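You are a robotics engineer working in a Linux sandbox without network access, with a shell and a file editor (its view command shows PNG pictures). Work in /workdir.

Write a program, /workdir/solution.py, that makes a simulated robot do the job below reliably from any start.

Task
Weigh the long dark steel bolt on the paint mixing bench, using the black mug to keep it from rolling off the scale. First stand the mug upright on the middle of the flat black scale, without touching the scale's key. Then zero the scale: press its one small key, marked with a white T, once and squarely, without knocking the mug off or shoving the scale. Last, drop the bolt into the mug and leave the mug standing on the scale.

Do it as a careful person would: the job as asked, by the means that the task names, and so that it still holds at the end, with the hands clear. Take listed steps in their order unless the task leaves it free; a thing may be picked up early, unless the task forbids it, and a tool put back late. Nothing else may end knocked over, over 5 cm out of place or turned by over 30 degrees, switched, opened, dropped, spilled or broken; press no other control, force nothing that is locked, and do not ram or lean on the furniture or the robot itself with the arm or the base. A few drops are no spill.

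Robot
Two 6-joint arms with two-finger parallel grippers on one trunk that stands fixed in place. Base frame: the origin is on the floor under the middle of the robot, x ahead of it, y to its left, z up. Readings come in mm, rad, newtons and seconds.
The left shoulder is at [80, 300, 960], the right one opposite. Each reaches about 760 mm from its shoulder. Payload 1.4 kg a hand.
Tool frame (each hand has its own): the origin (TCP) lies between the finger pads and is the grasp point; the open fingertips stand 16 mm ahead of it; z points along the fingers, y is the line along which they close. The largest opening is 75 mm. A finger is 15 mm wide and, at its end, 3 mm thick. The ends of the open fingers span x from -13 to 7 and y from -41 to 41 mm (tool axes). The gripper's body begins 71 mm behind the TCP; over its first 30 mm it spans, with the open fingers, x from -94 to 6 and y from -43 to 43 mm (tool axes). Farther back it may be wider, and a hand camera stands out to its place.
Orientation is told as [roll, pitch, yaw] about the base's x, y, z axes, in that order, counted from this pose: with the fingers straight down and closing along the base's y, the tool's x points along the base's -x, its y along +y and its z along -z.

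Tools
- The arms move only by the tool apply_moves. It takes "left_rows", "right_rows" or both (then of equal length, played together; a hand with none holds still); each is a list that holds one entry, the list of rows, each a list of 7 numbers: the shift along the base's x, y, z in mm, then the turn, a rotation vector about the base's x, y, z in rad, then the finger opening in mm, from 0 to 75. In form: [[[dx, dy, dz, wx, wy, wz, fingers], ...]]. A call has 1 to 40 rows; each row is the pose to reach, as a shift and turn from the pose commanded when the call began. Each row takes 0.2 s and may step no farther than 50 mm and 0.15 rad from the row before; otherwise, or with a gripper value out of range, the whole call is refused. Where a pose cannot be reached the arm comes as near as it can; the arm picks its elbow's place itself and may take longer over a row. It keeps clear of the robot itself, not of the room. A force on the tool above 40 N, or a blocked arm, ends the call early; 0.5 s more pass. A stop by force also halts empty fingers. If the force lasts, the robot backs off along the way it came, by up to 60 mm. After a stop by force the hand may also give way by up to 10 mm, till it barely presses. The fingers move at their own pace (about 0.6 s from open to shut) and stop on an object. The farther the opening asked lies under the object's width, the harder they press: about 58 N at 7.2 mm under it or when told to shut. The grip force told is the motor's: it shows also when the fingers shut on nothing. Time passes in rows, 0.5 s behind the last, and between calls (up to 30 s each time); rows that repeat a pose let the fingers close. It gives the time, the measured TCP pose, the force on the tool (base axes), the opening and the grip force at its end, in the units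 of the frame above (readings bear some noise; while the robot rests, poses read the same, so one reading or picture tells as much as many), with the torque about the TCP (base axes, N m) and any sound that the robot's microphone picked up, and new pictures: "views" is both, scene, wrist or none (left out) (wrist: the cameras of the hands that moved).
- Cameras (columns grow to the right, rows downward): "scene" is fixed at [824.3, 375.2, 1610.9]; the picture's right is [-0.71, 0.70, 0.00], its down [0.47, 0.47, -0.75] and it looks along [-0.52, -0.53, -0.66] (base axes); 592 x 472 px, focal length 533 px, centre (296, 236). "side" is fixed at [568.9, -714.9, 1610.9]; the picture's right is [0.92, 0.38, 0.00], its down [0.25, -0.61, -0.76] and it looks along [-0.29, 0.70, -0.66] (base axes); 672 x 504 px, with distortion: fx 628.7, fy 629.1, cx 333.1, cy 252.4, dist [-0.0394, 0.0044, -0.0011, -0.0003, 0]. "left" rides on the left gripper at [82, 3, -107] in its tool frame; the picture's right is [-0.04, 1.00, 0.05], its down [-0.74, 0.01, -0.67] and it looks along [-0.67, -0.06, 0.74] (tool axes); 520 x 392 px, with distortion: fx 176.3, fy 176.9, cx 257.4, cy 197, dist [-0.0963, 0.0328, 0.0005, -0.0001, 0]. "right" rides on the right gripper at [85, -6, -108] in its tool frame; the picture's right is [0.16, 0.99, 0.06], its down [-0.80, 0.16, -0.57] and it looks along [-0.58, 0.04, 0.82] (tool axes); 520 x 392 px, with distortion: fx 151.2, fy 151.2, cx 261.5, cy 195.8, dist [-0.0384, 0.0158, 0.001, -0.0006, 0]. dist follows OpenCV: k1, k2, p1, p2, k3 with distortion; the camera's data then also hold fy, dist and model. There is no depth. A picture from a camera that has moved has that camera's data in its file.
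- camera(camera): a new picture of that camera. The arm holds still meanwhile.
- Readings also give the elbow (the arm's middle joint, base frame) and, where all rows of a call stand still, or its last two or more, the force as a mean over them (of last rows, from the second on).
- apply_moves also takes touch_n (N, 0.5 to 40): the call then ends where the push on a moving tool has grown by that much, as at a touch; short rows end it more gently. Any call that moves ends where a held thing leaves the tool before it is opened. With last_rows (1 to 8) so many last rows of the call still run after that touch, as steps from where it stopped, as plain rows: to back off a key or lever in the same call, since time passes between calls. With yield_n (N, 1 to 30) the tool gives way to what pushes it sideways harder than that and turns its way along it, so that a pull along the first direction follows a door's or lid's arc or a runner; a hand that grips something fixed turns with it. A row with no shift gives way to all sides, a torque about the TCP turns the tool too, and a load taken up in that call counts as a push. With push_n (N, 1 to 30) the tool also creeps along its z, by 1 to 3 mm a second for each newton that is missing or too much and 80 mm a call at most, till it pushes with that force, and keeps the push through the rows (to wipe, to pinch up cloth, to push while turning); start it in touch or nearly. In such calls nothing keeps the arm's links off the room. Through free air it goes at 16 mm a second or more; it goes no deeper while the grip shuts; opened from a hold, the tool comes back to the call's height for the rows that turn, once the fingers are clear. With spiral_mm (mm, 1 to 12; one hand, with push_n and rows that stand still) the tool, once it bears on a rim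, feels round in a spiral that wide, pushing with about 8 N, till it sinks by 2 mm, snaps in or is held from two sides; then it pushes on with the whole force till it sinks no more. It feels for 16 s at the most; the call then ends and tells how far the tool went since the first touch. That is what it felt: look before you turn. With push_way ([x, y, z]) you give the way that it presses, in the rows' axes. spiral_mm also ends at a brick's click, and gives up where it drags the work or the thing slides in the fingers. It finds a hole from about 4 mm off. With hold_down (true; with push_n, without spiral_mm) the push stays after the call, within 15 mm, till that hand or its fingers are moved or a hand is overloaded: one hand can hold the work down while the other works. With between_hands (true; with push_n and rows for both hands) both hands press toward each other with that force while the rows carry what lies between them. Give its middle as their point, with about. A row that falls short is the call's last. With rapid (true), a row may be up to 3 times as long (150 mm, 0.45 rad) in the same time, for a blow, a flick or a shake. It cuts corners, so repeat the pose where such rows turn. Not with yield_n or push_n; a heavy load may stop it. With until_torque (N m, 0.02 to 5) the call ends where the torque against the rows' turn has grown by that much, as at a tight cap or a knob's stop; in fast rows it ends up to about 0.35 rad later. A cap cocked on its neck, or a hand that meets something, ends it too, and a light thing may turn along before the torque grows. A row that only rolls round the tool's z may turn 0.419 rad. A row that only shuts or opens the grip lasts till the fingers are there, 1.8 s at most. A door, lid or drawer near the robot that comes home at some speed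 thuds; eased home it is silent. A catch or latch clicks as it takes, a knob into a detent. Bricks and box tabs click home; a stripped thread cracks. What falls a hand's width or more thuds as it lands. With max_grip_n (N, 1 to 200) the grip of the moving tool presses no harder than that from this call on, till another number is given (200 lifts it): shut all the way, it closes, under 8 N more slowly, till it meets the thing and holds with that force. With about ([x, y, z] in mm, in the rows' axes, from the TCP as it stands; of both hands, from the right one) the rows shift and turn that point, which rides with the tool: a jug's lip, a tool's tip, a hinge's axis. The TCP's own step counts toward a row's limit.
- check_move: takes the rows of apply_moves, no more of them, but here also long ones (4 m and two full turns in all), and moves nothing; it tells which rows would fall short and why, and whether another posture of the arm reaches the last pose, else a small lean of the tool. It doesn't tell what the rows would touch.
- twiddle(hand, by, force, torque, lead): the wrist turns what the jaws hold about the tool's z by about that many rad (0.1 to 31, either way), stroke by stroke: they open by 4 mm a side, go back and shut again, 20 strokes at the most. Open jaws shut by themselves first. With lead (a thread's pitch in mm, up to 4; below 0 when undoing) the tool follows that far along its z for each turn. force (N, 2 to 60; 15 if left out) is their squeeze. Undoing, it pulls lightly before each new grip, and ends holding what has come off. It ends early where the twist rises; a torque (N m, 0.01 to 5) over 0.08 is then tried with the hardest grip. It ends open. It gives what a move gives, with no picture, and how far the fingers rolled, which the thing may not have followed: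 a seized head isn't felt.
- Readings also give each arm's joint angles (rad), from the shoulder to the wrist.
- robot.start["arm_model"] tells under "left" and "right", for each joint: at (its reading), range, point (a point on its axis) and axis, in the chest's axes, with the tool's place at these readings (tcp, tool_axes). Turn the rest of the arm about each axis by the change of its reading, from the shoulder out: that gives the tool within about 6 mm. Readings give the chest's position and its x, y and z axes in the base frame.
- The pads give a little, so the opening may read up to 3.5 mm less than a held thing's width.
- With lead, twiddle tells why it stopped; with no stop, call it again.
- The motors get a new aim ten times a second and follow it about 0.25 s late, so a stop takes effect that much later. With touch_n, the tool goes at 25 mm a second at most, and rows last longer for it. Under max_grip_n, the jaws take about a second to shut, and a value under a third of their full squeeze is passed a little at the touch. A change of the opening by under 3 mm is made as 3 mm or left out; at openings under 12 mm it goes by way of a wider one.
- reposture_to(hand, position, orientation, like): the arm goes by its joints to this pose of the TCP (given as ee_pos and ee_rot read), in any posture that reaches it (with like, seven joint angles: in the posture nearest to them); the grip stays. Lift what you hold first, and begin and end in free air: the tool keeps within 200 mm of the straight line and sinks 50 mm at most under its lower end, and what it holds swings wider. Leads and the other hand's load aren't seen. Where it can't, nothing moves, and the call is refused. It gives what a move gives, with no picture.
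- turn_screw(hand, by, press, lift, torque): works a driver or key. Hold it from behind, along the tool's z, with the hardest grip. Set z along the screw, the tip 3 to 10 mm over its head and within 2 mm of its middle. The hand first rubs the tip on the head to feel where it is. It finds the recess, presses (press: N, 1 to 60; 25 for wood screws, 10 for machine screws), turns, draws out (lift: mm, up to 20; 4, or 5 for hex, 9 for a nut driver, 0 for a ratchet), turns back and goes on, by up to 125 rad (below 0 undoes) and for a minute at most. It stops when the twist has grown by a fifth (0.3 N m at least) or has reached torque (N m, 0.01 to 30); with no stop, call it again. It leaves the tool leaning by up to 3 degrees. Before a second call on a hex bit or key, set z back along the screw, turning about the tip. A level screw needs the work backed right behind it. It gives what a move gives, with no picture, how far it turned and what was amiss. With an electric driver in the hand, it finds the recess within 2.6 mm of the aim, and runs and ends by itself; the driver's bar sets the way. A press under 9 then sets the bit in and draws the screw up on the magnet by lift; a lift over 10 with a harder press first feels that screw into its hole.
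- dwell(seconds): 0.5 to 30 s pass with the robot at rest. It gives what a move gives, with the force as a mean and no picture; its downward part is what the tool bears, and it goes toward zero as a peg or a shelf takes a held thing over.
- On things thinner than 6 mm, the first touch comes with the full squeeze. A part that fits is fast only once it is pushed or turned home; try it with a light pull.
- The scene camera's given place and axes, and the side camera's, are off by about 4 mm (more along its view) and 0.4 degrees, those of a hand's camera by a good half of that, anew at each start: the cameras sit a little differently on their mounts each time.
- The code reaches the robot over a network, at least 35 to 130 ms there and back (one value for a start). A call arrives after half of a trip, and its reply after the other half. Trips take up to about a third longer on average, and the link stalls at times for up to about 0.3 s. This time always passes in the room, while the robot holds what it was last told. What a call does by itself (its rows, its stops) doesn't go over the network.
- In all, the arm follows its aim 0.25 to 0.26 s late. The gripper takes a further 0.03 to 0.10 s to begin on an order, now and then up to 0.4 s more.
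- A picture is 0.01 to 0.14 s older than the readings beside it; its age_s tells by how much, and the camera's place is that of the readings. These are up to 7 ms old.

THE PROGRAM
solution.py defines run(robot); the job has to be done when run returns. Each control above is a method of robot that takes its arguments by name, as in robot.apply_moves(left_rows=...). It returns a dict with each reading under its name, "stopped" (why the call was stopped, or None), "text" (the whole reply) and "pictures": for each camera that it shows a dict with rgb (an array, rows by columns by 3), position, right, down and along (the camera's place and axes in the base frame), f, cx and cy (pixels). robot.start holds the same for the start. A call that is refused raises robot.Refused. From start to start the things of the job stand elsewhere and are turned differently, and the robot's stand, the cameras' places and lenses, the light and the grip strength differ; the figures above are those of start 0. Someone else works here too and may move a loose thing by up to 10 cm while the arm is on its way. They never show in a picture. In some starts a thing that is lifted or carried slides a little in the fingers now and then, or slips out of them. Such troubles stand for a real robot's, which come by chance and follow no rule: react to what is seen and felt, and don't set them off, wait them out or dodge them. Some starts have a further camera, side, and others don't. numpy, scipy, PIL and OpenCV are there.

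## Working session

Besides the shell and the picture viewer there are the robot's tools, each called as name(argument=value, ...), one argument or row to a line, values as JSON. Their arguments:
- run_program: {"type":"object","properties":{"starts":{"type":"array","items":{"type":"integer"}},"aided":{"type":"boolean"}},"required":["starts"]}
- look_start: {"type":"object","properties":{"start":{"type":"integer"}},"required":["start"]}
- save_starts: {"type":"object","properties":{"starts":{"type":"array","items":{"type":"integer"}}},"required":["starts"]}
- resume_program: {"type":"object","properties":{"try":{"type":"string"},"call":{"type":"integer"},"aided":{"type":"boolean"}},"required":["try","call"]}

Start 0 reads:
time: 0.0
left_ee_pos: [305.8, 299.9, 1033.2]
left_ee_rot: [0.005, -0.002, -0.011]
left_force: [0.0, -0.5, 0.4]
left_moment: [0.0, 0.05, 0.01]
left_gripper_width: 75.0
left_gripper_force: 0.0
left_joint angles: [0.005, 0.084, 0.0, 1.525, 1.529, 1.576, -0.005]
left_elbow: [101.9, 300.1, 1223.1]
right_ee_pos: [236.4, -462.4, 1034.7]
right_ee_rot: [-0.009, 0.002, -0.009]
right_force: [-0.1, 0.2, 0.7]
right_moment: [0.0, 0.01, -0.03]
right_gripper_width: 75.0
right_gripper_force: 0.0
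right_joint angles: [-0.632, 0.023, 0.0, 1.585, 1.531, 1.578, -0.623]
right_elbow: [81.1, -315.1, 1224.1]
chest position: [-0.1, -0.0, 959.9]
chest axes: [[1.0, 0.0, 0.0], [0.0, 1.0, 0.0], [0.0, 0.0, 1.0]]
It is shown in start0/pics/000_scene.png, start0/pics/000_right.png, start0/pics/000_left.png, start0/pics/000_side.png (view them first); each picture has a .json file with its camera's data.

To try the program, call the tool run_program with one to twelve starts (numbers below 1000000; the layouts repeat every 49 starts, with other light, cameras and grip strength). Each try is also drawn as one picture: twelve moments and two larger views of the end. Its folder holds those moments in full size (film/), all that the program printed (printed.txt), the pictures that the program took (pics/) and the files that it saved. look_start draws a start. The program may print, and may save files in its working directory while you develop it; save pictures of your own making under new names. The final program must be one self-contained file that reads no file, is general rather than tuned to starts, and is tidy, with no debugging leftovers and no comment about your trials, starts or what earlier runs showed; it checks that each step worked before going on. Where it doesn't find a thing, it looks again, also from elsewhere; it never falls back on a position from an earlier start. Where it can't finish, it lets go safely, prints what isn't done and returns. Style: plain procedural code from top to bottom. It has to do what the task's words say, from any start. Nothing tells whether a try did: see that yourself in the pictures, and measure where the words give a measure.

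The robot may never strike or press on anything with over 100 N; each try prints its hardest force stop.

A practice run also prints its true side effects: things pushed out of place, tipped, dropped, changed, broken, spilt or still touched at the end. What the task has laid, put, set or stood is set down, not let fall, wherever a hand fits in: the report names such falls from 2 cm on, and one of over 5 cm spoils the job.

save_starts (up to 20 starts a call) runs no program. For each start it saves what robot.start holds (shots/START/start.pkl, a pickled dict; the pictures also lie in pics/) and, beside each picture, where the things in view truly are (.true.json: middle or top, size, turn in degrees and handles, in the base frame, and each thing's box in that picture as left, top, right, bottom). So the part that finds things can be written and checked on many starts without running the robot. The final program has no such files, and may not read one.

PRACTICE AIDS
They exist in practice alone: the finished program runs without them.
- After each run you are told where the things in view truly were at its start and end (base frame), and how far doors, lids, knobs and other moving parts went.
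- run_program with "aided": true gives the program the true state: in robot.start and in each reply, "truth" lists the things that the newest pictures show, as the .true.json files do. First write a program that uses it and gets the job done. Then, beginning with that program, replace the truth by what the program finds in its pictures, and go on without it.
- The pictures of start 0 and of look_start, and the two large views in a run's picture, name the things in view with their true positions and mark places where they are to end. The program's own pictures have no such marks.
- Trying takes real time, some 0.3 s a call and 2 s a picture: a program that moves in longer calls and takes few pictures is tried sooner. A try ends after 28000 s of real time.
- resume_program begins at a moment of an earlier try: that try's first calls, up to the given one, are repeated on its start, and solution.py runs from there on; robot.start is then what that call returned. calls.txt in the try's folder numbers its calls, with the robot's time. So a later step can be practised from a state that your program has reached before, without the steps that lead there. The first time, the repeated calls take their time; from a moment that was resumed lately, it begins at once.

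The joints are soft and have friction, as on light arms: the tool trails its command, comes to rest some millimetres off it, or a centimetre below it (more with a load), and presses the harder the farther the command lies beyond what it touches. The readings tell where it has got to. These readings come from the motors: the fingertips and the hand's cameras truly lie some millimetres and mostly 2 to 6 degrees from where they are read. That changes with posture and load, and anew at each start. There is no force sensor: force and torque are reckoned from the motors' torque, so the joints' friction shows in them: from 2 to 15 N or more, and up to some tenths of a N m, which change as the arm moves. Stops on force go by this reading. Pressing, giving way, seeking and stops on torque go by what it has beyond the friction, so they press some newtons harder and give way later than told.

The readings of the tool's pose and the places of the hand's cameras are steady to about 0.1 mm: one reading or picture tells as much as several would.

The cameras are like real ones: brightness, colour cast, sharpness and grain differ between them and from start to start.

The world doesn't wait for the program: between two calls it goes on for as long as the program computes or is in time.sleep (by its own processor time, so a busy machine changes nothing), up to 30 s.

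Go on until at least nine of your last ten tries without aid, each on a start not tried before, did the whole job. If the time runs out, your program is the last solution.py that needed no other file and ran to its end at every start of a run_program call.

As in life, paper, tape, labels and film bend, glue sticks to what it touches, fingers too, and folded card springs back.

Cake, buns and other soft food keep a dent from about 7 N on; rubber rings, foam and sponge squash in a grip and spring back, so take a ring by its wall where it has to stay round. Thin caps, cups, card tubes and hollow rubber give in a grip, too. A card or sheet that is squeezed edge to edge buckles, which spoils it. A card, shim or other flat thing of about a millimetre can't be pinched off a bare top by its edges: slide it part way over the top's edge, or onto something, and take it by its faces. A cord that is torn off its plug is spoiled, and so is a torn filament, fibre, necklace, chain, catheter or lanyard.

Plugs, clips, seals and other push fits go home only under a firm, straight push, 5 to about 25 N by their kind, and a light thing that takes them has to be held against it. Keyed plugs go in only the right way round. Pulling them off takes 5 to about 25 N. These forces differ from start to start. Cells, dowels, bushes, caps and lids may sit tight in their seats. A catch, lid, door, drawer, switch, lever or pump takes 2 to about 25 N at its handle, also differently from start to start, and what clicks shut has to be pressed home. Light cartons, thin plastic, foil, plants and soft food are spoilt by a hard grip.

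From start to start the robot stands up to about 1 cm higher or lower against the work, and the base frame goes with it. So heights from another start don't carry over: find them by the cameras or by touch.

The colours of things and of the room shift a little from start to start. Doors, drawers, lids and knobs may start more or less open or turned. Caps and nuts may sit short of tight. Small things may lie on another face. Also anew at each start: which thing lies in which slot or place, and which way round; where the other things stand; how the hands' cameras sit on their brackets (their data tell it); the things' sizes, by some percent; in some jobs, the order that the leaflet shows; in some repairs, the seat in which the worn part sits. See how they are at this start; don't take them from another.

```bash
cd /workdir; ls -laR . | head -50; cat start0/pics/*.json; nproc; python3 -V
```

```text
.:
total 16
drwxr-xr-x  4 agent agent 4096 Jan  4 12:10 .
drwxr-xr-x 22 root  root  4096 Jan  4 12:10 ..
drwxr-xr-x  2 agent agent 4096 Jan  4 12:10 pics
drwxr-xr-x  3 agent agent 4096 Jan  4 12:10 start0

./pics:
total 8
drwxr-xr-x 2 agent agent 4096 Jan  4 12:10 .
drwxr-xr-x 4 agent agent 4096 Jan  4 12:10 ..

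./start0:
total 12
drwxr-xr-x 3 agent agent 4096 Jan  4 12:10 .
drwxr-xr-x 4 agent agent 4096 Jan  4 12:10 ..
drwxr-xr-x 2 agent agent 4096 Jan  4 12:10 pics

./start0/pics:
total 1416
drwxr-xr-x 2 agent agent   4096 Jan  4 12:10 .
drwxr-xr-x 3 agent agent   4096 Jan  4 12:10 ..
-rw-r--r-- 1 agent agent    276 Jan  1  1970 000_left.json
-rw-r--r-- 1 agent agent 282099 Jan  1  1970 000_left.png
-rw-r--r-- 1 agent agent    275 Jan  1  1970 000_right.json
-rw-r--r-- 1 agent agent 273872 Jan  1  1970 000_right.png
-rw-r--r-- 1 agent agent    196 Jan  1  1970 000_scene.json
-rw-r--r-- 1 agent agent 391222 Jan  1  1970 000_scene.png
-rw-r--r-- 1 agent agent    276 Jan  1  1970 000_side.json
-rw-r--r-- 1 agent agent 474901 Jan  1  1970 000_side.png
{"position": [224.8, 302.6, 1141.6], "right": [0.0458, 0.9979, -0.0465], "down": [0.738, -0.0024, 0.6748], "along": [0.6733, -0.0653, -0.7365], "f": 176.3, "cx": 257.4, "cy": 197.0, "fy": 176.9, "dist": [-0.0963, 0.0328, 0.0005, -0.0001, 0], "model": "radial", "age_s": 0.041}{"position": [152.0, -466.5, 1142.1], "right": [-0.1485, 0.9865, -0.0688], "down": [0.8062, 0.1611, 0.5693], "along": [0.5728, 0.029, -0.8192], "f": 151.2, "cx": 261.5, "cy": 195.8, "fy": 151.2, "dist": [-0.0384, 0.0158, 0.001, -0.0006, 0], "model": "radial", "age_s": 0.033}{"position": [824.3, 375.2, 1610.9], "right": [-0.7118, 0.7023, 0.0], "down": [0.4668, 0.4731, -0.7472], "along": [-0.5248, -0.5319, -0.6646], "f": 533.1, "cx": 296.0, "cy": 236.0, "age_s": 0.095}{"position": [568.9, -714.9, 1610.9], "right": [0.9242, 0.3818, 0.0], "down": [0.2502, -0.6056, -0.7554], "along": [-0.2884, 0.6981, -0.6553], "f": 628.7, "cx": 333.1, "cy": 252.4, "fy": 629.1, "dist": [-0.0394, 0.0044, -0.0011, -0.0003, 0], "model": "radial", "age_s": 0.103}2
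Python 3.13.15
```

View /workdir/start0/pics/000_scene.png

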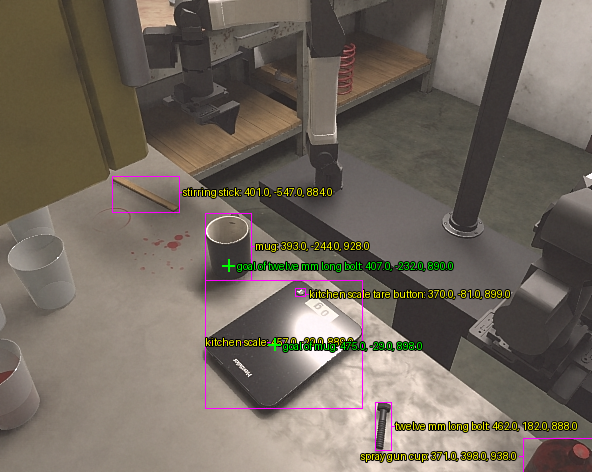

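View /workdir/start0/pics/000_right.png

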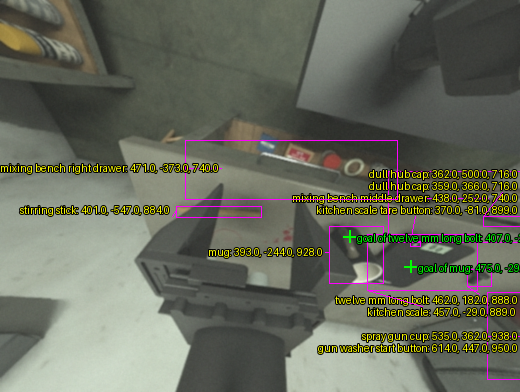

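View /workdir/start0/pics/000_left.png

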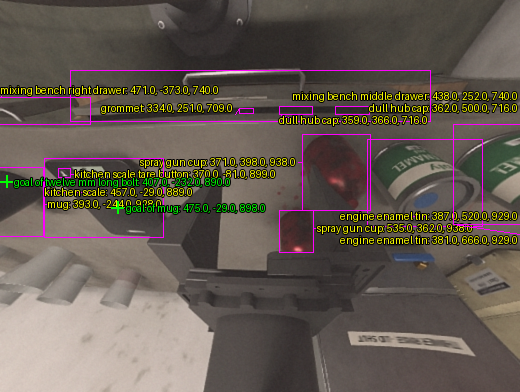

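View /workdir/start0/pics/000_side.png

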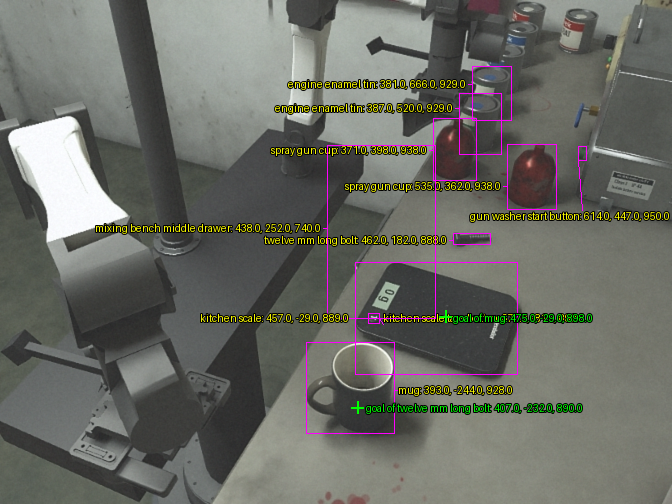

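save_starts(
  starts=[0,1,2,3,4,5,6,7,8,9,10,11,12,13,14,15,16,17,18,19],
)

```text
shots/0: start.pkl, pics/000_scene.true.json, pics/000_right.true.json, pics/000_left.true.json, pics/000_side.true.json
shots/1: start.pkl, pics/000_scene.true.json, pics/000_right.true.json, pics/000_left.true.json, pics/000_side.true.json
shots/2: start.pkl, pics/000_scene.true.json, pics/000_right.true.json, pics/000_left.true.json, pics/000_side.true.json
shots/3: start.pkl, pics/000_scene.true.json, pics/000_right.true.json, pics/000_left.true.json, pics/000_side.true.json
shots/4: start.pkl, pics/000_scene.true.json, pics/000_right.true.json, pics/000_left.true.json, pics/000_side.true.json
shots/5: start.pkl, pics/000_scene.true.json, pics/000_right.true.json, pics/000_left.true.json, pics/000_side.true.json
shots/6: start.pkl, pics/000_scene.true.json, pics/000_right.true.json, pics/000_left.true.json, pics/000_side.true.json
shots/7: start.pkl, pics/000_scene.true.json, pics/000_right.true.json, pics/000_left.true.json, pics/000_side.true.json
shots/8: start.pkl, pics/000_scene.true.json, pics/000_right.true.json, pics/000_left.true.json, pics/000_side.true.json
shots/9: start.pkl, pics/000_scene.true.json, pics/000_right.true.json, pics/000_left.true.json, pics/000_side.true.json
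shots/10: start.pkl, pics/000_scene.true.json, pics/000_right.true.json, pics/000_left.true.json, pics/000_side.true.json
shots/11: start.pkl, pics/000_scene.true.json, pics/000_right.true.json, pics/000_left.true.json, pics/000_side.true.json
shots/12: start.pkl, pics/000_scene.true.json, pics/000_right.true.json, pics/000_left.true.json, pics/000_side.true.json
shots/13: start.pkl, pics/000_scene.true.json, pics/000_right.true.json, pics/000_left.true.json, pics/000_side.true.json
shots/14: start.pkl, pics/000_scene.true.json, pics/000_right.true.json, pics/000_left.true.json, pics/000_side.true.json
shots/15: start.pkl, pics/000_scene.true.json, pics/000_right.true.json, pics/000_left.true.json, pics/000_side.true.json
shots/16: start.pkl, pics/000_scene.true.json, pics/000_right.true.json, pics/000_left.true.json, pics/000_side.true.json
shots/17: start.pkl, pics/000_scene.true.json, pics/000_right.true.json, pics/000_left.true.json, pics/000_side.true.json
shots/18: start.pkl, pics/000_scene.true.json, pics/000_right.true.json, pics/000_left.true.json, pics/000_side.true.json
shots/19: start.pkl, pics/000_scene.true.json, pics/000_right.true.json, pics/000_left.true.json, pics/000_side.true.json
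```

```bash
cd /workdir; ls -R shots | head -40; cat shots/0/pics/*scene*.true.json; python3 -c "
import pickle
d=pickle.load(open('shots/0/start.pkl','rb'))
for k,v in d.items():
    if k!='pictures': print(k,':',v)
"
```

```text
shots:
0
1
10
11
12
13
14
15
16
17
18
19
2
3
4
5
6
7
8
9

shots/0:
pics
start.pkl

shots/0/pics:
000_left.json
000_left.png
000_left.true.json
000_right.json
000_right.png
000_right.true.json
000_scene.json
000_scene.png
000_scene.true.json
000_side.json
000_side.png
000_side.true.json

{"time_s": 0.0, "things": [{"name": "mug", "centre": [393.0, -244.0, 928.0], "size": [116.0, 78.0, 95.0], "yaw": -141.0, "tilt": 0, "foot_top_z": [880.0, 975.0], "handles": [[351.0, -277.0, 936.0]], "box": [205, 213, 251, 280]}, {"name": "kitchen scale pan", "top": [475.0, -29.0, 898.0], "size": [146.0, 140.0], "yaw": -92.0}, {"name": "kitchen scale tare button", "centre": [370.0, -81.0, 899.0], "handles": [[370.0, -81.0, 901.0]], "moves": "slides", "axis": [0.0, 0.0, -1.0], "now": -0.0, "shut_open": [0.0, 2.0], "box": [295, 288, 305, 296]}, {"name": "twelve mm long bolt", "centre": [462.0, 182.0, 888.0], "size": [19.0, 65.0, 22.0], "yaw": -57.0, "tilt": 6, "foot_top_z": [874.0, 903.0], "box": [375, 402, 391, 450]}, {"name": "spray gun cup", "centre": [371.0, 398.0, 938.0], "size": [78.0, 78.0, 115.0], "yaw": -61.0, "tilt": 0, "foot_top_z": [880.0, 995.0], "box": [523, 438, 592, 472]}, {"name": "stirring stick", "centre": [401.0, -547.0, 884.0], "size": [200.0, 18.0, 8.0], "yaw": -80.0, "tilt": 0, "foot_top_z": [880.0, 888.0], "box": [112, 176, 179, 212]}, {"name": "engine enamel tin", "centre": [387.0, 520.0, 929.0], "size": [86.0, 86.0, 98.0], "yaw": -105.0, "tilt": 0, "foot_top_z": [880.0, 978.0]}, {"name": "spray gun cup", "centre": [535.0, 362.0, 938.0],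 "size": [78.0, 78.0, 115.0], "yaw": -69.0, "tilt": 0, "foot_top_z": [880.0, 995.0]}, {"name": "mixing bench middle drawer", "centre": [438.0, 252.0, 740.0], "handles": [[255.0, 258.0, 767.0]], "moves": "slides", "axis": [-1.0, 0.03, 0.0], "now": 52.0, "shut_open": [0.0, 336.0]}, {"name": "grommet", "centre": [334.0, 251.0, 709.0], "size": [30.0, 30.0, 12.0], "yaw": -86.0, "tilt": 0, "foot_top_z": [703.0, 715.0]}, {"name": "dull hub cap", "centre": [359.0, 366.0, 716.0], "size": [80.0, 80.0, 26.0], "yaw": -88.0, "tilt": 0, "foot_top_z": [703.0, 729.0]}, {"name": "gun washer start button", "centre": [614.0, 447.0, 950.0], "handles": [[608.0, 447.0, 950.0]], "moves": "slides", "axis": [1.0, -0.03, 0.0], "now": -0.0, "shut_open": [0.0, 4.0]}, {"name": "dull hub cap", "centre": [362.0, 500.0, 716.0], "size": [80.0, 80.0, 26.0], "yaw": -88.0, "tilt": 0, "foot_top_z": [703.0, 729.0]}, {"name": "mixing bench right drawer", "centre": [471.0, -373.0, 740.0], "handles": [[288.0, -367.0, 767.0]], "moves": "slides", "axis": [-1.0, 0.03, 0.0], "now": 0.0, "shut_open": [0.0, 336.0]}, {"name": "engine enamel tin", "centre": [381.0, 666.0, 929.0], "size": [86.0, 86.0, 98.0], "yaw": -84.0, "tilt": 0, "foot_top_z": [880.0, 978.0]}, {"name": "kitchen scale", "centre": [457.0, -29.0, 889.0], "size": [170.0, 220.0, 18.0], "yaw": -92.0, "tilt": 0, "foot_top_z": [880.0, 898.0], "box": [205, 280, 362, 408]}]}stopped : None
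text : time: 0.0
left_ee_pos: [305.8, 299.9, 1033.2]
left_ee_rot: [0.005, -0.002, -0.011]
left_force: [0.0, -0.5, 0.4]
left_moment: [0.0, 0.05, 0.01]
left_gripper_width: 75.0
left_gripper_force: 0.0
left_joint angles: [0.005, 0.084, 0.0, 1.525, 1.529, 1.576, -0.005]
left_elbow: [101.9, 300.1, 1223.1]
right_ee_pos: [236.4, -462.4, 1034.7]
right_ee_rot: [-0.009, 0.002, -0.009]
right_force: [-0.1, 0.2, 0.7]
right_moment: [0.0, 0.01, -0.03]
right_gripper_width: 75.0
right_gripper_force: 0.0
right_joint angles: [-0.632, 0.023, 0.0, 1.585, 1.531, 1.578, -0.623]
right_elbow: [81.1, -315.1, 1224.1]
chest position: [-0.1, -0.0, 959.9]
chest axes: [[1.0, 0.0, 0.0], [0.0, 1.0, 0.0], [0.0, 0.0, 1.0]]
time : 0.0
left_ee_pos : [305.8, 299.9, 1033.2]
left_ee_rot : [0.005, -0.002, -0.011]
left_force : [0.0, -0.5, 0.4]
left_moment : [0.0, 0.05, 0.01]
left_gripper_width : 75.0
left_gripper_force : 0.0
left_joint angles : [0.005, 0.084, 0.0, 1.525, 1.529, 1.576, -0.005]
left_elbow : [101.9, 300.1, 1223.1]
right_ee_pos : [236.4, -462.4, 1034.7]
right_ee_rot : [-0.009, 0.002, -0.009]
right_force : [-0.1, 0.2, 0.7]
right_moment : [0.0, 0.01, -0.03]
right_gripper_width : 75.0
right_gripper_force : 0.0
right_joint angles : [-0.632, 0.023, 0.0, 1.585, 1.531, 1.578, -0.623]
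right_elbow : [81.1, -315.1, 1224.1]
chest position : [-0.1, -0.0, 959.9]
chest axes : [[1.0, 0.0, 0.0], [0.0, 1.0, 0.0], [0.0, 0.0, 1.0]]
arm_model : {'left': {'at': [0.00506, 0.0843, 0.0, 1.52559, 1.52978, 1.57621, -0.00506], 'range': [[-2.58309, 3.01942], [-1.53589, 2.05949], [0.0, 0.0], [0.03491, 3.05433], [-1.53589, 1.53589], [0.03491, 3.10669], [-2.05949, 2.05949]], 'point': [[60.0, 300.0, -40.9], [80.0, 299.9, 0.0], [80.0, 299.9, 0.0], [102.2, 299.8, 263.1], [349.4, 298.5, 313.4], [389.0, 298.3, 239.5], [349.6, 298.7, 204.1]], 'axis': [[0.0, 0.0, -1.0], [0.005, 1.0, 0.0], [0.0, 0.0, 0.0], [0.005, 1.0, 0.0], [0.005, 1.0, 0.0], [1.0, -0.005, 0.002], [-0.002, -0.0053, 1.0]], 'slides': [False, False, False, False, False, False, False], 'tcp': [305.9, 299.9, 73.1], 'tool_axes': [[-0.9999, 0.0101, -0.002], [0.0101, 0.9999, 0.0054], [0.002, 0.0053, -1.0]]}, 'right': {'at': [-0.63181, 0.02356, 0.0, 1.58441, 1.5303, 1.57848, -0.62396], 'range': [[-2.58309, 3.01942], [-1.53589, 2.05949], [0.0, 0.0], [0.03491, 3.05433], [-1.53589, 1.53589], [0.03491, 3.10669], [-2.05949, 2.05949]], 'point': [[60.0, -300.0, -40.9], [76.2, -311.8, 0.0], [76.2, -311.8, 0.0], [81.2, -315.5, 263.9], [280.5, -461.4, 314.8], [312.6, -484.9, 240.9], [280.7, -461.8, 205.5]], 'axis': [[0.0, 0.0, 1.0], [0.5906, 0.807, 0.0], [0.0, 0.0, 0.0], [0.5906, 0.807, 0.0], [0.5906, 0.807, 0.0], [-0.807, 0.5906, -0.0034], [-0.0018, -0.0082, -1.0]], 'slides': [False, False, False, False, False, False, False], 'tcp': [236.4, -462.5, 74.6], 'tool_axes': [[-1.0, 0.0079, 0.0017], [0.0079, 0.9999, -0.0082], [-0.0018, -0.0082, -1.0]]}}
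```

save_starts(
  starts=[20,21,22,23,24,25,26,27,28,29,30,31,32,33,34,35,36,37,38,39],
)

```text
shots/20: start.pkl, pics/000_scene.true.json, pics/000_right.true.json, pics/000_left.true.json, pics/000_side.true.json
shots/21: start.pkl, pics/000_scene.true.json, pics/000_right.true.json, pics/000_left.true.json, pics/000_side.true.json
shots/22: start.pkl, pics/000_scene.true.json, pics/000_right.true.json, pics/000_left.true.json, pics/000_side.true.json
shots/23: start.pkl, pics/000_scene.true.json, pics/000_right.true.json, pics/000_left.true.json, pics/000_side.true.json
shots/24: start.pkl, pics/000_scene.true.json, pics/000_right.true.json, pics/000_left.true.json, pics/000_side.true.json
shots/25: start.pkl, pics/000_scene.true.json, pics/000_right.true.json, pics/000_left.true.json, pics/000_side.true.json
shots/26: start.pkl, pics/000_scene.true.json, pics/000_right.true.json, pics/000_left.true.json, pics/000_side.true.json
shots/27: start.pkl, pics/000_scene.true.json, pics/000_right.true.json, pics/000_left.true.json, pics/000_side.true.json
shots/28: start.pkl, pics/000_scene.true.json, pics/000_right.true.json, pics/000_left.true.json, pics/000_side.true.json
shots/29: start.pkl, pics/000_scene.true.json, pics/000_right.true.json, pics/000_left.true.json, pics/000_side.true.json
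shots/30: start.pkl, pics/000_scene.true.json, pics/000_right.true.json, pics/000_left.true.json, pics/000_side.true.json
shots/31: start.pkl, pics/000_scene.true.json, pics/000_right.true.json, pics/000_left.true.json, pics/000_side.true.json
shots/32: start.pkl, pics/000_scene.true.json, pics/000_right.true.json, pics/000_left.true.json, pics/000_side.true.json
shots/33: start.pkl, pics/000_scene.true.json, pics/000_right.true.json, pics/000_left.true.json, pics/000_side.true.json
shots/34: start.pkl, pics/000_scene.true.json, pics/000_right.true.json, pics/000_left.true.json, pics/000_side.true.json
shots/35: start.pkl, pics/000_scene.true.json, pics/000_right.true.json, pics/000_left.true.json, pics/000_side.true.json
shots/36: start.pkl, pics/000_scene.true.json, pics/000_right.true.json, pics/000_left.true.json, pics/000_side.true.json
shots/37: start.pkl, pics/000_scene.true.json, pics/000_right.true.json, pics/000_left.true.json, pics/000_side.true.json
shots/38: start.pkl, pics/000_scene.true.json, pics/000_right.true.json, pics/000_left.true.json, pics/000_side.true.json
shots/39: start.pkl, pics/000_scene.true.json, pics/000_right.true.json, pics/000_left.true.json, pics/000_side.true.json
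```

```bash
cd /workdir; mkdir -p dev view; cat > dev/common.py <<'EOF'
import pickle, json, glob, os, numpy as np, cv2
def load(s):
    return pickle.load(open(f'/workdir/shots/{s}/start.pkl','rb'))
def truth(s):
    out={}
    allt=[]
    for f in sorted(glob.glob(f'/workdir/shots/{s}/pics/*.true.json')):
        for t in json.load(open(f))['things']:
            out.setdefault(t['name'],t)
            key=(t['name'],tuple(t.get('centre',t.get('top'))))
            if key not in [k for k,_ in allt]: allt.append((key,t))
    out['_all']=[t for _,t in allt]
    return out
def starts():
    return sorted(int(os.path.basename(p)) for p in glob.glob('/workdir/shots/*'))
def montage(ims, cols, path, labels=None):
    h=max(i.shape[0] for i in ims); w=max(i.shape[1] for i in ims)
    rows=(len(ims)+cols-1)//cols
    M=np.zeros((rows*h,cols*w,3),np.uint8)
    for k,i in enumerate(ims):
        if i.ndim==2: i=np.dstack([i]*3)
        i=np.ascontiguousarray(i).copy()
        if labels is not None: cv2.putText(i,str(labels[k]),(5,20),0,0.6,(255,255,0),2)
        M[k//cols*h:k//cols*h+i.shape[0],k%cols*w:k%cols*w+i.shape[1]]=i
    cv2.imwrite(path,M[...,::-1])
EOF
cat > dev/m1.py <<'EOF'
from common import *
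for s in starts():
    t=truth(s); d=load(s)
    m=t['mug']; sc=t['kitchen scale']; b=[v for k,v in t.items() if 'bolt' in k]
    print(s, list(d['pictures']), 'mug',m['centre'],m['size'],m['yaw'],m['tilt'],'| sc',sc['centre'],sc['size'],sc['yaw'],'| key',t['kitchen scale tare button']['handles'],'| bolt',[(x['name'][:8],x['centre'],x['size'],x['yaw']) for x in b])
S=starts()
for k in range(0,len(S),9):
    montage([load(s)['pictures']['scene']['rgb'] for s in S[k:k+9]],3,f'/workdir/view/sc{k}.png',S[k:k+9])
EOF
cd dev; python3 m1.py
```

```text
0 ['scene', 'right', 'left', 'side'] mug [393.0, -244.0, 928.0] [116.0, 78.0, 95.0] -141.0 0 | sc [457.0, -29.0, 889.0] [170.0, 220.0, 18.0] -92.0 | key [[370.0, -81.0, 901.0]] | bolt [('twelve m', [462.0, 182.0, 888.0], [19.0, 65.0, 22.0], -57.0)]Traceback (most recent call last):
  File "/workdir/dev/m1.py", line 4, in <module>
    m=t['mug']; sc=t['kitchen scale']; b=[v for k,v in t.items() if 'bolt' in k]
                   ~^^^^^^^^^^^^^^^^^
KeyError: 'kitchen scale'
```

```bash
cd /workdir/dev; cat > m1.py <<'EOF'
from common import *
for s in starts():
    t=truth(s); d=load(s)
    print(s, len(d['pictures']), end=' ')
    for k,v in t.items():
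        if any(w in k for w in ['mug','scale','bolt']): print('|',k,v.get('centre',v.get('top')),v.get('size',''),v.get('yaw',''),v.get('tilt',''),end=' ')
    print()
S=starts()
for k in range(0,len(S),9):
    montage([load(s)['pictures']['scene']['rgb'] for s in S[k:k+9]],3,f'/workdir/view/sc{k}.png',S[k:k+9])
EOF
python3 m1.py | sed 's/\.0//g'
```

```text
0 4 | mug [393, -244, 928] [116, 78, 95] -141 0 | kitchen scale pan [475, -29, 898] [146, 140] -92  | kitchen scale tare button [370, -81, 899]    | twelve mm long bolt [462, 182, 888] [19, 65, 22] -57 6 | kitchen scale [457, -29, 889] [170, 220, 18] -92 0 
1 4 | mug [493, -86, 937] [116, 78, 95] -140 0 | kitchen scale pan [542, 99, 907] [146, 140] -84  | kitchen scale tare button [444, 34, 908]    | twelve mm long bolt [558, 256, 898] [19, 65, 22] 142 6 
2 4 | mug [542, -272, 933] [116, 78, 95] -147 0 | kitchen scale pan [578, -58, 904] [146, 140] -95  | kitchen scale tare button [469, -103, 905]    | twelve mm long bolt [504, 260, 894] [19, 65, 22] 64 6 | kitchen scale [560, -56, 895] [170, 220, 18] -95 0 
3 4 | mug [531, -269, 933] [116, 78, 95] 60 0 | kitchen scale pan [562, -93, 903] [146, 140] -87  | kitchen scale tare button [461, -153, 904]    | twelve mm long bolt [496, 166, 894] [19, 65, 22] 97 6 | kitchen scale [544, -94, 894] [170, 220, 18] -87 0 
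4 4 | mug [410, -269, 930] [116, 78, 95] 39 0 | kitchen scale pan [486, -15, 901] [146, 140] -92  | kitchen scale tare button [380, -65, 902]    | twelve mm long bolt [572, 281, 891] [19, 65, 22] 6 6 | kitchen scale [468, -14, 892] [170, 220, 18] -92 0 
5 4 | mug [604, -228, 932] [116, 78, 95] -127 0 | kitchen scale pan [593, -38, 903] [146, 140] -83  | kitchen scale tare button [496, -105, 904]    | twelve mm long bolt [554, 200, 893] [19, 65, 22] 17 6 | kitchen scale [575, -40, 894] [170, 220, 18] -83 0 
6 4 | mug [569, -340, 927] [116, 78, 95] 92 0 | kitchen scale pan [525, -67, 897] [146, 140] -86  | kitchen scale tare button [426, -129, 898]    | twelve mm long bolt [523, 173, 888] [19, 65, 22] -27 6 | kitchen scale [507, -68, 888] [170, 220, 18] -86 0 
7 4 | mug [499, -374, 920] [116, 78, 95] -86 0 | kitchen scale pan [531, -75, 891] [146, 140] -91  | kitchen scale tare button [427, -129, 892]    | twelve mm long bolt [521, 166, 881] [19, 65, 22] 12 6 
8 4 | mug [438, -214, 936] [116, 78, 95] -110 0 | kitchen scale pan [553, 0, 906] [146, 140] -87  | kitchen scale tare button [453, -61, 907]    | twelve mm long bolt [611, 213, 897] [19, 65, 22] 130 6 | kitchen scale [535, -1, 897] [170, 220, 18] -87 0 
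9 4 | mug [680, -261, 924] [116, 78, 95] 77 0 | kitchen scale pan [600, 73, 895] [146, 140] -83  | kitchen scale tare button [504, 6, 896]    | twelve mm long bolt [447, 308, 885] [19, 65, 22] 71 6 | kitchen scale [583, 70, 886] [170, 220, 18] -83 0 
10 4 | mug [555, -174, 935] [116, 78, 95] 13 0 | kitchen scale pan [517, 12, 905] [146, 140] -93  | kitchen scale tare button [410, -38, 906]    | twelve mm long bolt [586, 229, 896] [19, 65, 22] 50 6 | kitchen scale [499, 13, 896] [170, 220, 18] -93 0 
11 4 | mug [459, -224, 918] [116, 78, 95] -155 0 | kitchen scale pan [561, -16, 889] [146, 140] -87  | kitchen scale tare button [460, -76, 890]    | twelve mm long bolt [609, 237, 879] [19, 65, 22] 107 6 | kitchen scale [543, -17, 880] [170, 220, 18] -87 0 
12 4 | mug [470, -171, 919] [116, 78, 95] -26 0 | kitchen scale pan [548, 27, 890] [146, 140] -96  | kitchen scale tare button [439, -17, 891]    | twelve mm long bolt [559, 177, 880] [19, 65, 22] -64 6 | kitchen scale [530, 29, 881] [170, 220, 18] -96 0 
13 4 | mug [432, -337, 927] [116, 78, 95] 139 0 | kitchen scale pan [548, -96, 898] [146, 140] -88  | kitchen scale tare button [446, -155, 899]    | twelve mm long bolt [508, 54, 888] [19, 65, 22] 54 6 | kitchen scale [530, -96, 889] [170, 220, 18] -88 0 
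14 4 | mug [467, -231, 927] [116, 78, 95] 172 0 | kitchen scale pan [543, -24, 897] [146, 140] -84  | kitchen scale tare button [445, -89, 899]    | twelve mm long bolt [442, 198, 888] [19, 65, 22] 44 6 | kitchen scale [525, -26, 888] [170, 220, 18] -84 0 
15 4 | mug [510, -324, 918] [116, 78, 95] 47 0 | kitchen scale pan [505, -81, 888] [146, 140] -89  | kitchen scale tare button [402, -138, 889]    | twelve mm long bolt [425, 109, 878] [19, 65, 22] -9 6 | kitchen scale [487, -82, 879] [170, 220, 18] -89 0 
16 4 | mug [430, -146, 937] [116, 78, 95] -138 0 | kitchen scale pan [504, 120, 907] [146, 140] -88  | kitchen scale tare button [402, 61, 908]    | twelve mm long bolt [455, 359, 898] [19, 65, 22] 143 6 | kitchen scale [486, 119, 898] [170, 220, 18] -88 0 
17 4 | mug [604, -243, 932] [116, 78, 95] 89 0 | kitchen scale pan [577, 73, 902] [146, 140] -94  | kitchen scale tare button [469, 26, 903]    | twelve mm long bolt [535, 322, 893] [19, 65, 22] 61 6 | kitchen scale [559, 74, 893] [170, 220, 18] -94 0 
18 4 | mug [473, -264, 927] [116, 78, 95] -108 0 | kitchen scale pan [487, -77, 898] [146, 140] -92  | kitchen scale tare button [381, -128, 899]    | twelve mm long bolt [395, 83, 888] [19, 65, 22] -17 6 | kitchen scale [469, -76, 889] [170, 220, 18] -92 0 
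19 4 | mug [546, -238, 937] [116, 78, 95] 65 0 | kitchen scale pan [525, 39, 908] [146, 140] -87  | kitchen scale tare button [424, -22, 909]    | twelve mm long bolt [414, 248, 898] [19, 65, 22] 16 6 | kitchen scale [507, 38, 899] [170, 220, 18] -87 0 
20 4 | mug [421, -260, 935] [116, 78, 95] -153 0 | kitchen scale pan [535, -57, 905] [146, 140] -91  | kitchen scale tare button [430, -110, 906]    | twelve mm long bolt [596, 216, 896] [19, 65, 22] 97 6 | kitchen scale [517, -57, 896] [170, 220, 18] -91 0 
21 4 | mug [481, -123, 921] [116, 78, 95] 162 0 | kitchen scale pan [527, 86, 891] [146, 140] -90  | kitchen scale tare button [423, 31, 892]    | twelve mm long bolt [565, 216, 882] [19, 65, 22] -62 6 | kitchen scale [509, 86, 882] [170, 220, 18] -90 0 
22 4 | mug [593, -276, 924] [116, 78, 95] -70 0 | kitchen scale pan [572, -93, 894] [146, 140] -91  | kitchen scale tare button [467, -146, 895]    | twelve mm long bolt [518, 151, 885] [19, 65, 22] 54 6 | kitchen scale [554, -93, 885] [170, 220, 18] -91 0 
23 4 | mug [515, -304, 918] [116, 78, 95] -36 0 | kitchen scale pan [535, -134, 889] [146, 140] -91  | kitchen scale tare button [430, -186, 890]    | twelve mm long bolt [478, 123, 879] [19, 65, 22] -43 6 | kitchen scale [517, -133, 880] [170, 220, 18] -91 0 
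24 4 | mug [602, -206, 920] [116, 78, 95] -87 0 | kitchen scale pan [553, 33, 891] [146, 140] -94  | kitchen scale tare button [445, -15, 892]    | twelve mm long bolt [483, 264, 881] [19, 65, 22] -56 6 | kitchen scale [535, 34, 882] [170, 220, 18] -94 0 
25 4 | mug [468, -282, 929] [116, 78, 95] 167 0 | kitchen scale pan [583, -44, 900] [146, 140] -90  | kitchen scale tare button [479, -99, 901]    | twelve mm long bolt [567, 255, 890] [19, 65, 22] 46 6 | kitchen scale [565, -44, 891] [170, 220, 18] -90 0 
26 4 | mug [604, -111, 936] [116, 78, 95] -101 0 | kitchen scale pan [536, 57, 906] [146, 140] -84  | kitchen scale tare button [438, -8, 907]    | twelve mm long bolt [397, 225, 897] [19, 65, 22] -48 6 | kitchen scale [518, 55, 897] [170, 220, 18] -84 0 
27 4 | mug [549, -429, 921] [116, 78, 95] -107 0 | kitchen scale pan [523, -171, 892] [146, 140] -95  | kitchen scale tare button [414, -216, 893]    | twelve mm long bolt [531, -16, 882] [19, 65, 22] 86 6 
28 4 | mug [491, -305, 928] [116, 78, 95] -42 0 | kitchen scale pan [481, -103, 898] [146, 140] -92  | kitchen scale tare button [375, -154, 899]    | twelve mm long bolt [423, 108, 889] [19, 65, 22] -99 6 | kitchen scale [463, -102, 889] [170, 220, 18] -92 0 
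29 4 | mug [489, -296, 935] [116, 78, 95] -39 0 | kitchen scale pan [507, -116, 905] [146, 140] -88  | kitchen scale tare button [405, -175, 906]    | twelve mm long bolt [541, 166, 896] [19, 65, 22] -83 6 | kitchen scale [489, -117, 896] [170, 220, 18] -88 0 
30 4 | mug [624, -123, 928] [116, 78, 95] 26 0 | kitchen scale pan [574, 64, 898] [146, 140] -86  | kitchen scale tare button [475, 2, 899]    | twelve mm long bolt [502, 221, 888] [19, 65, 22] 25 6 | kitchen scale [556, 63, 889] [170, 220, 18] -86 0 
31 4 | mug [546, -350, 926] [116, 78, 95] 34 0 | kitchen scale pan [504, -167, 897] [146, 140] -95  | kitchen scale tare button [396, -213, 898]    | twelve mm long bolt [421, -27, 887] [19, 65, 22] -148 6 | kitchen scale [486, -165, 888] [170, 220, 18] -95 0 
32 4 | mug [544, -206, 926] [116, 78, 95] -31 0 | kitchen scale pan [515, 45, 897] [146, 140] -86  | kitchen scale tare button [415, -17, 898]    | twelve mm long bolt [521, 360, 887] [19, 65, 22] -99 6 | kitchen scale [497, 44, 888] [170, 220, 18] -86 0 
33 4 | mug [450, -232, 935] [116, 78, 95] 151 0 | kitchen scale pan [494, -53, 906] [146, 140] -95  | kitchen scale tare button [385, -98, 907]    | twelve mm long bolt [549, 197, 896] [19, 65, 22] 47 6 | kitchen scale [476, -51, 897] [170, 220, 18] -95 0 
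34 4 | mug [550, -196, 936] [116, 78, 95] 43 0 | kitchen scale pan [567, -23, 906] [146, 140] -84  | kitchen scale tare button [469, -88, 908]    | twelve mm long bolt [478, 167, 897] [19, 65, 22] -177 6 | kitchen scale [549, -25, 897] [170, 220, 18] -84 0 
35 4 | mug [528, -346, 927] [116, 78, 95] 46 0 | kitchen scale pan [488, -149, 898] [146, 140] -95  | kitchen scale tare button [379, -196, 899]    | twelve mm long bolt [400, 33, 888] [19, 65, 22] -19 6 | kitchen scale [470, -148, 889] [170, 220, 18] -95 0 
36 4 | mug [527, -388, 920] [116, 78, 95] -26 0 | kitchen scale pan [514, -196, 890] [146, 140] -96  | kitchen scale tare button [405, -239, 892]    | twelve mm long bolt [494, -17, 881] [19, 65, 22] -122 6 
37 4 | mug [535, -272, 920] [116, 78, 95] -137 0 | kitchen scale pan [641, 9, 890] [146, 140] -87  | kitchen scale tare button [540, -52, 891]    | twelve mm long bolt [679, 203, 881] [19, 65, 22] 78 6 | kitchen scale [623, 8, 881] [170, 220, 18] -87 0 
38 4 | mug [532, -214, 929] [116, 78, 95] -119 0 | kitchen scale pan [517, 66, 900] [146, 140] -91  | kitchen scale tare button [412, 13, 901]    | twelve mm long bolt [466, 217, 890] [19, 65, 22] -90 6 | kitchen scale [499, 66, 891] [170, 220, 18] -91 0 
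39 4 | mug [462, -271, 926] [116, 78, 95] 21 0 | kitchen scale pan [517, -17, 897] [146, 140] -84  | kitchen scale tare button [419, -82, 898]    | twelve mm long bolt [523, 236, 887] [19, 65, 22] 132 6 | kitchen scale [499, -19, 888] [170, 220, 18] -84 0 
```

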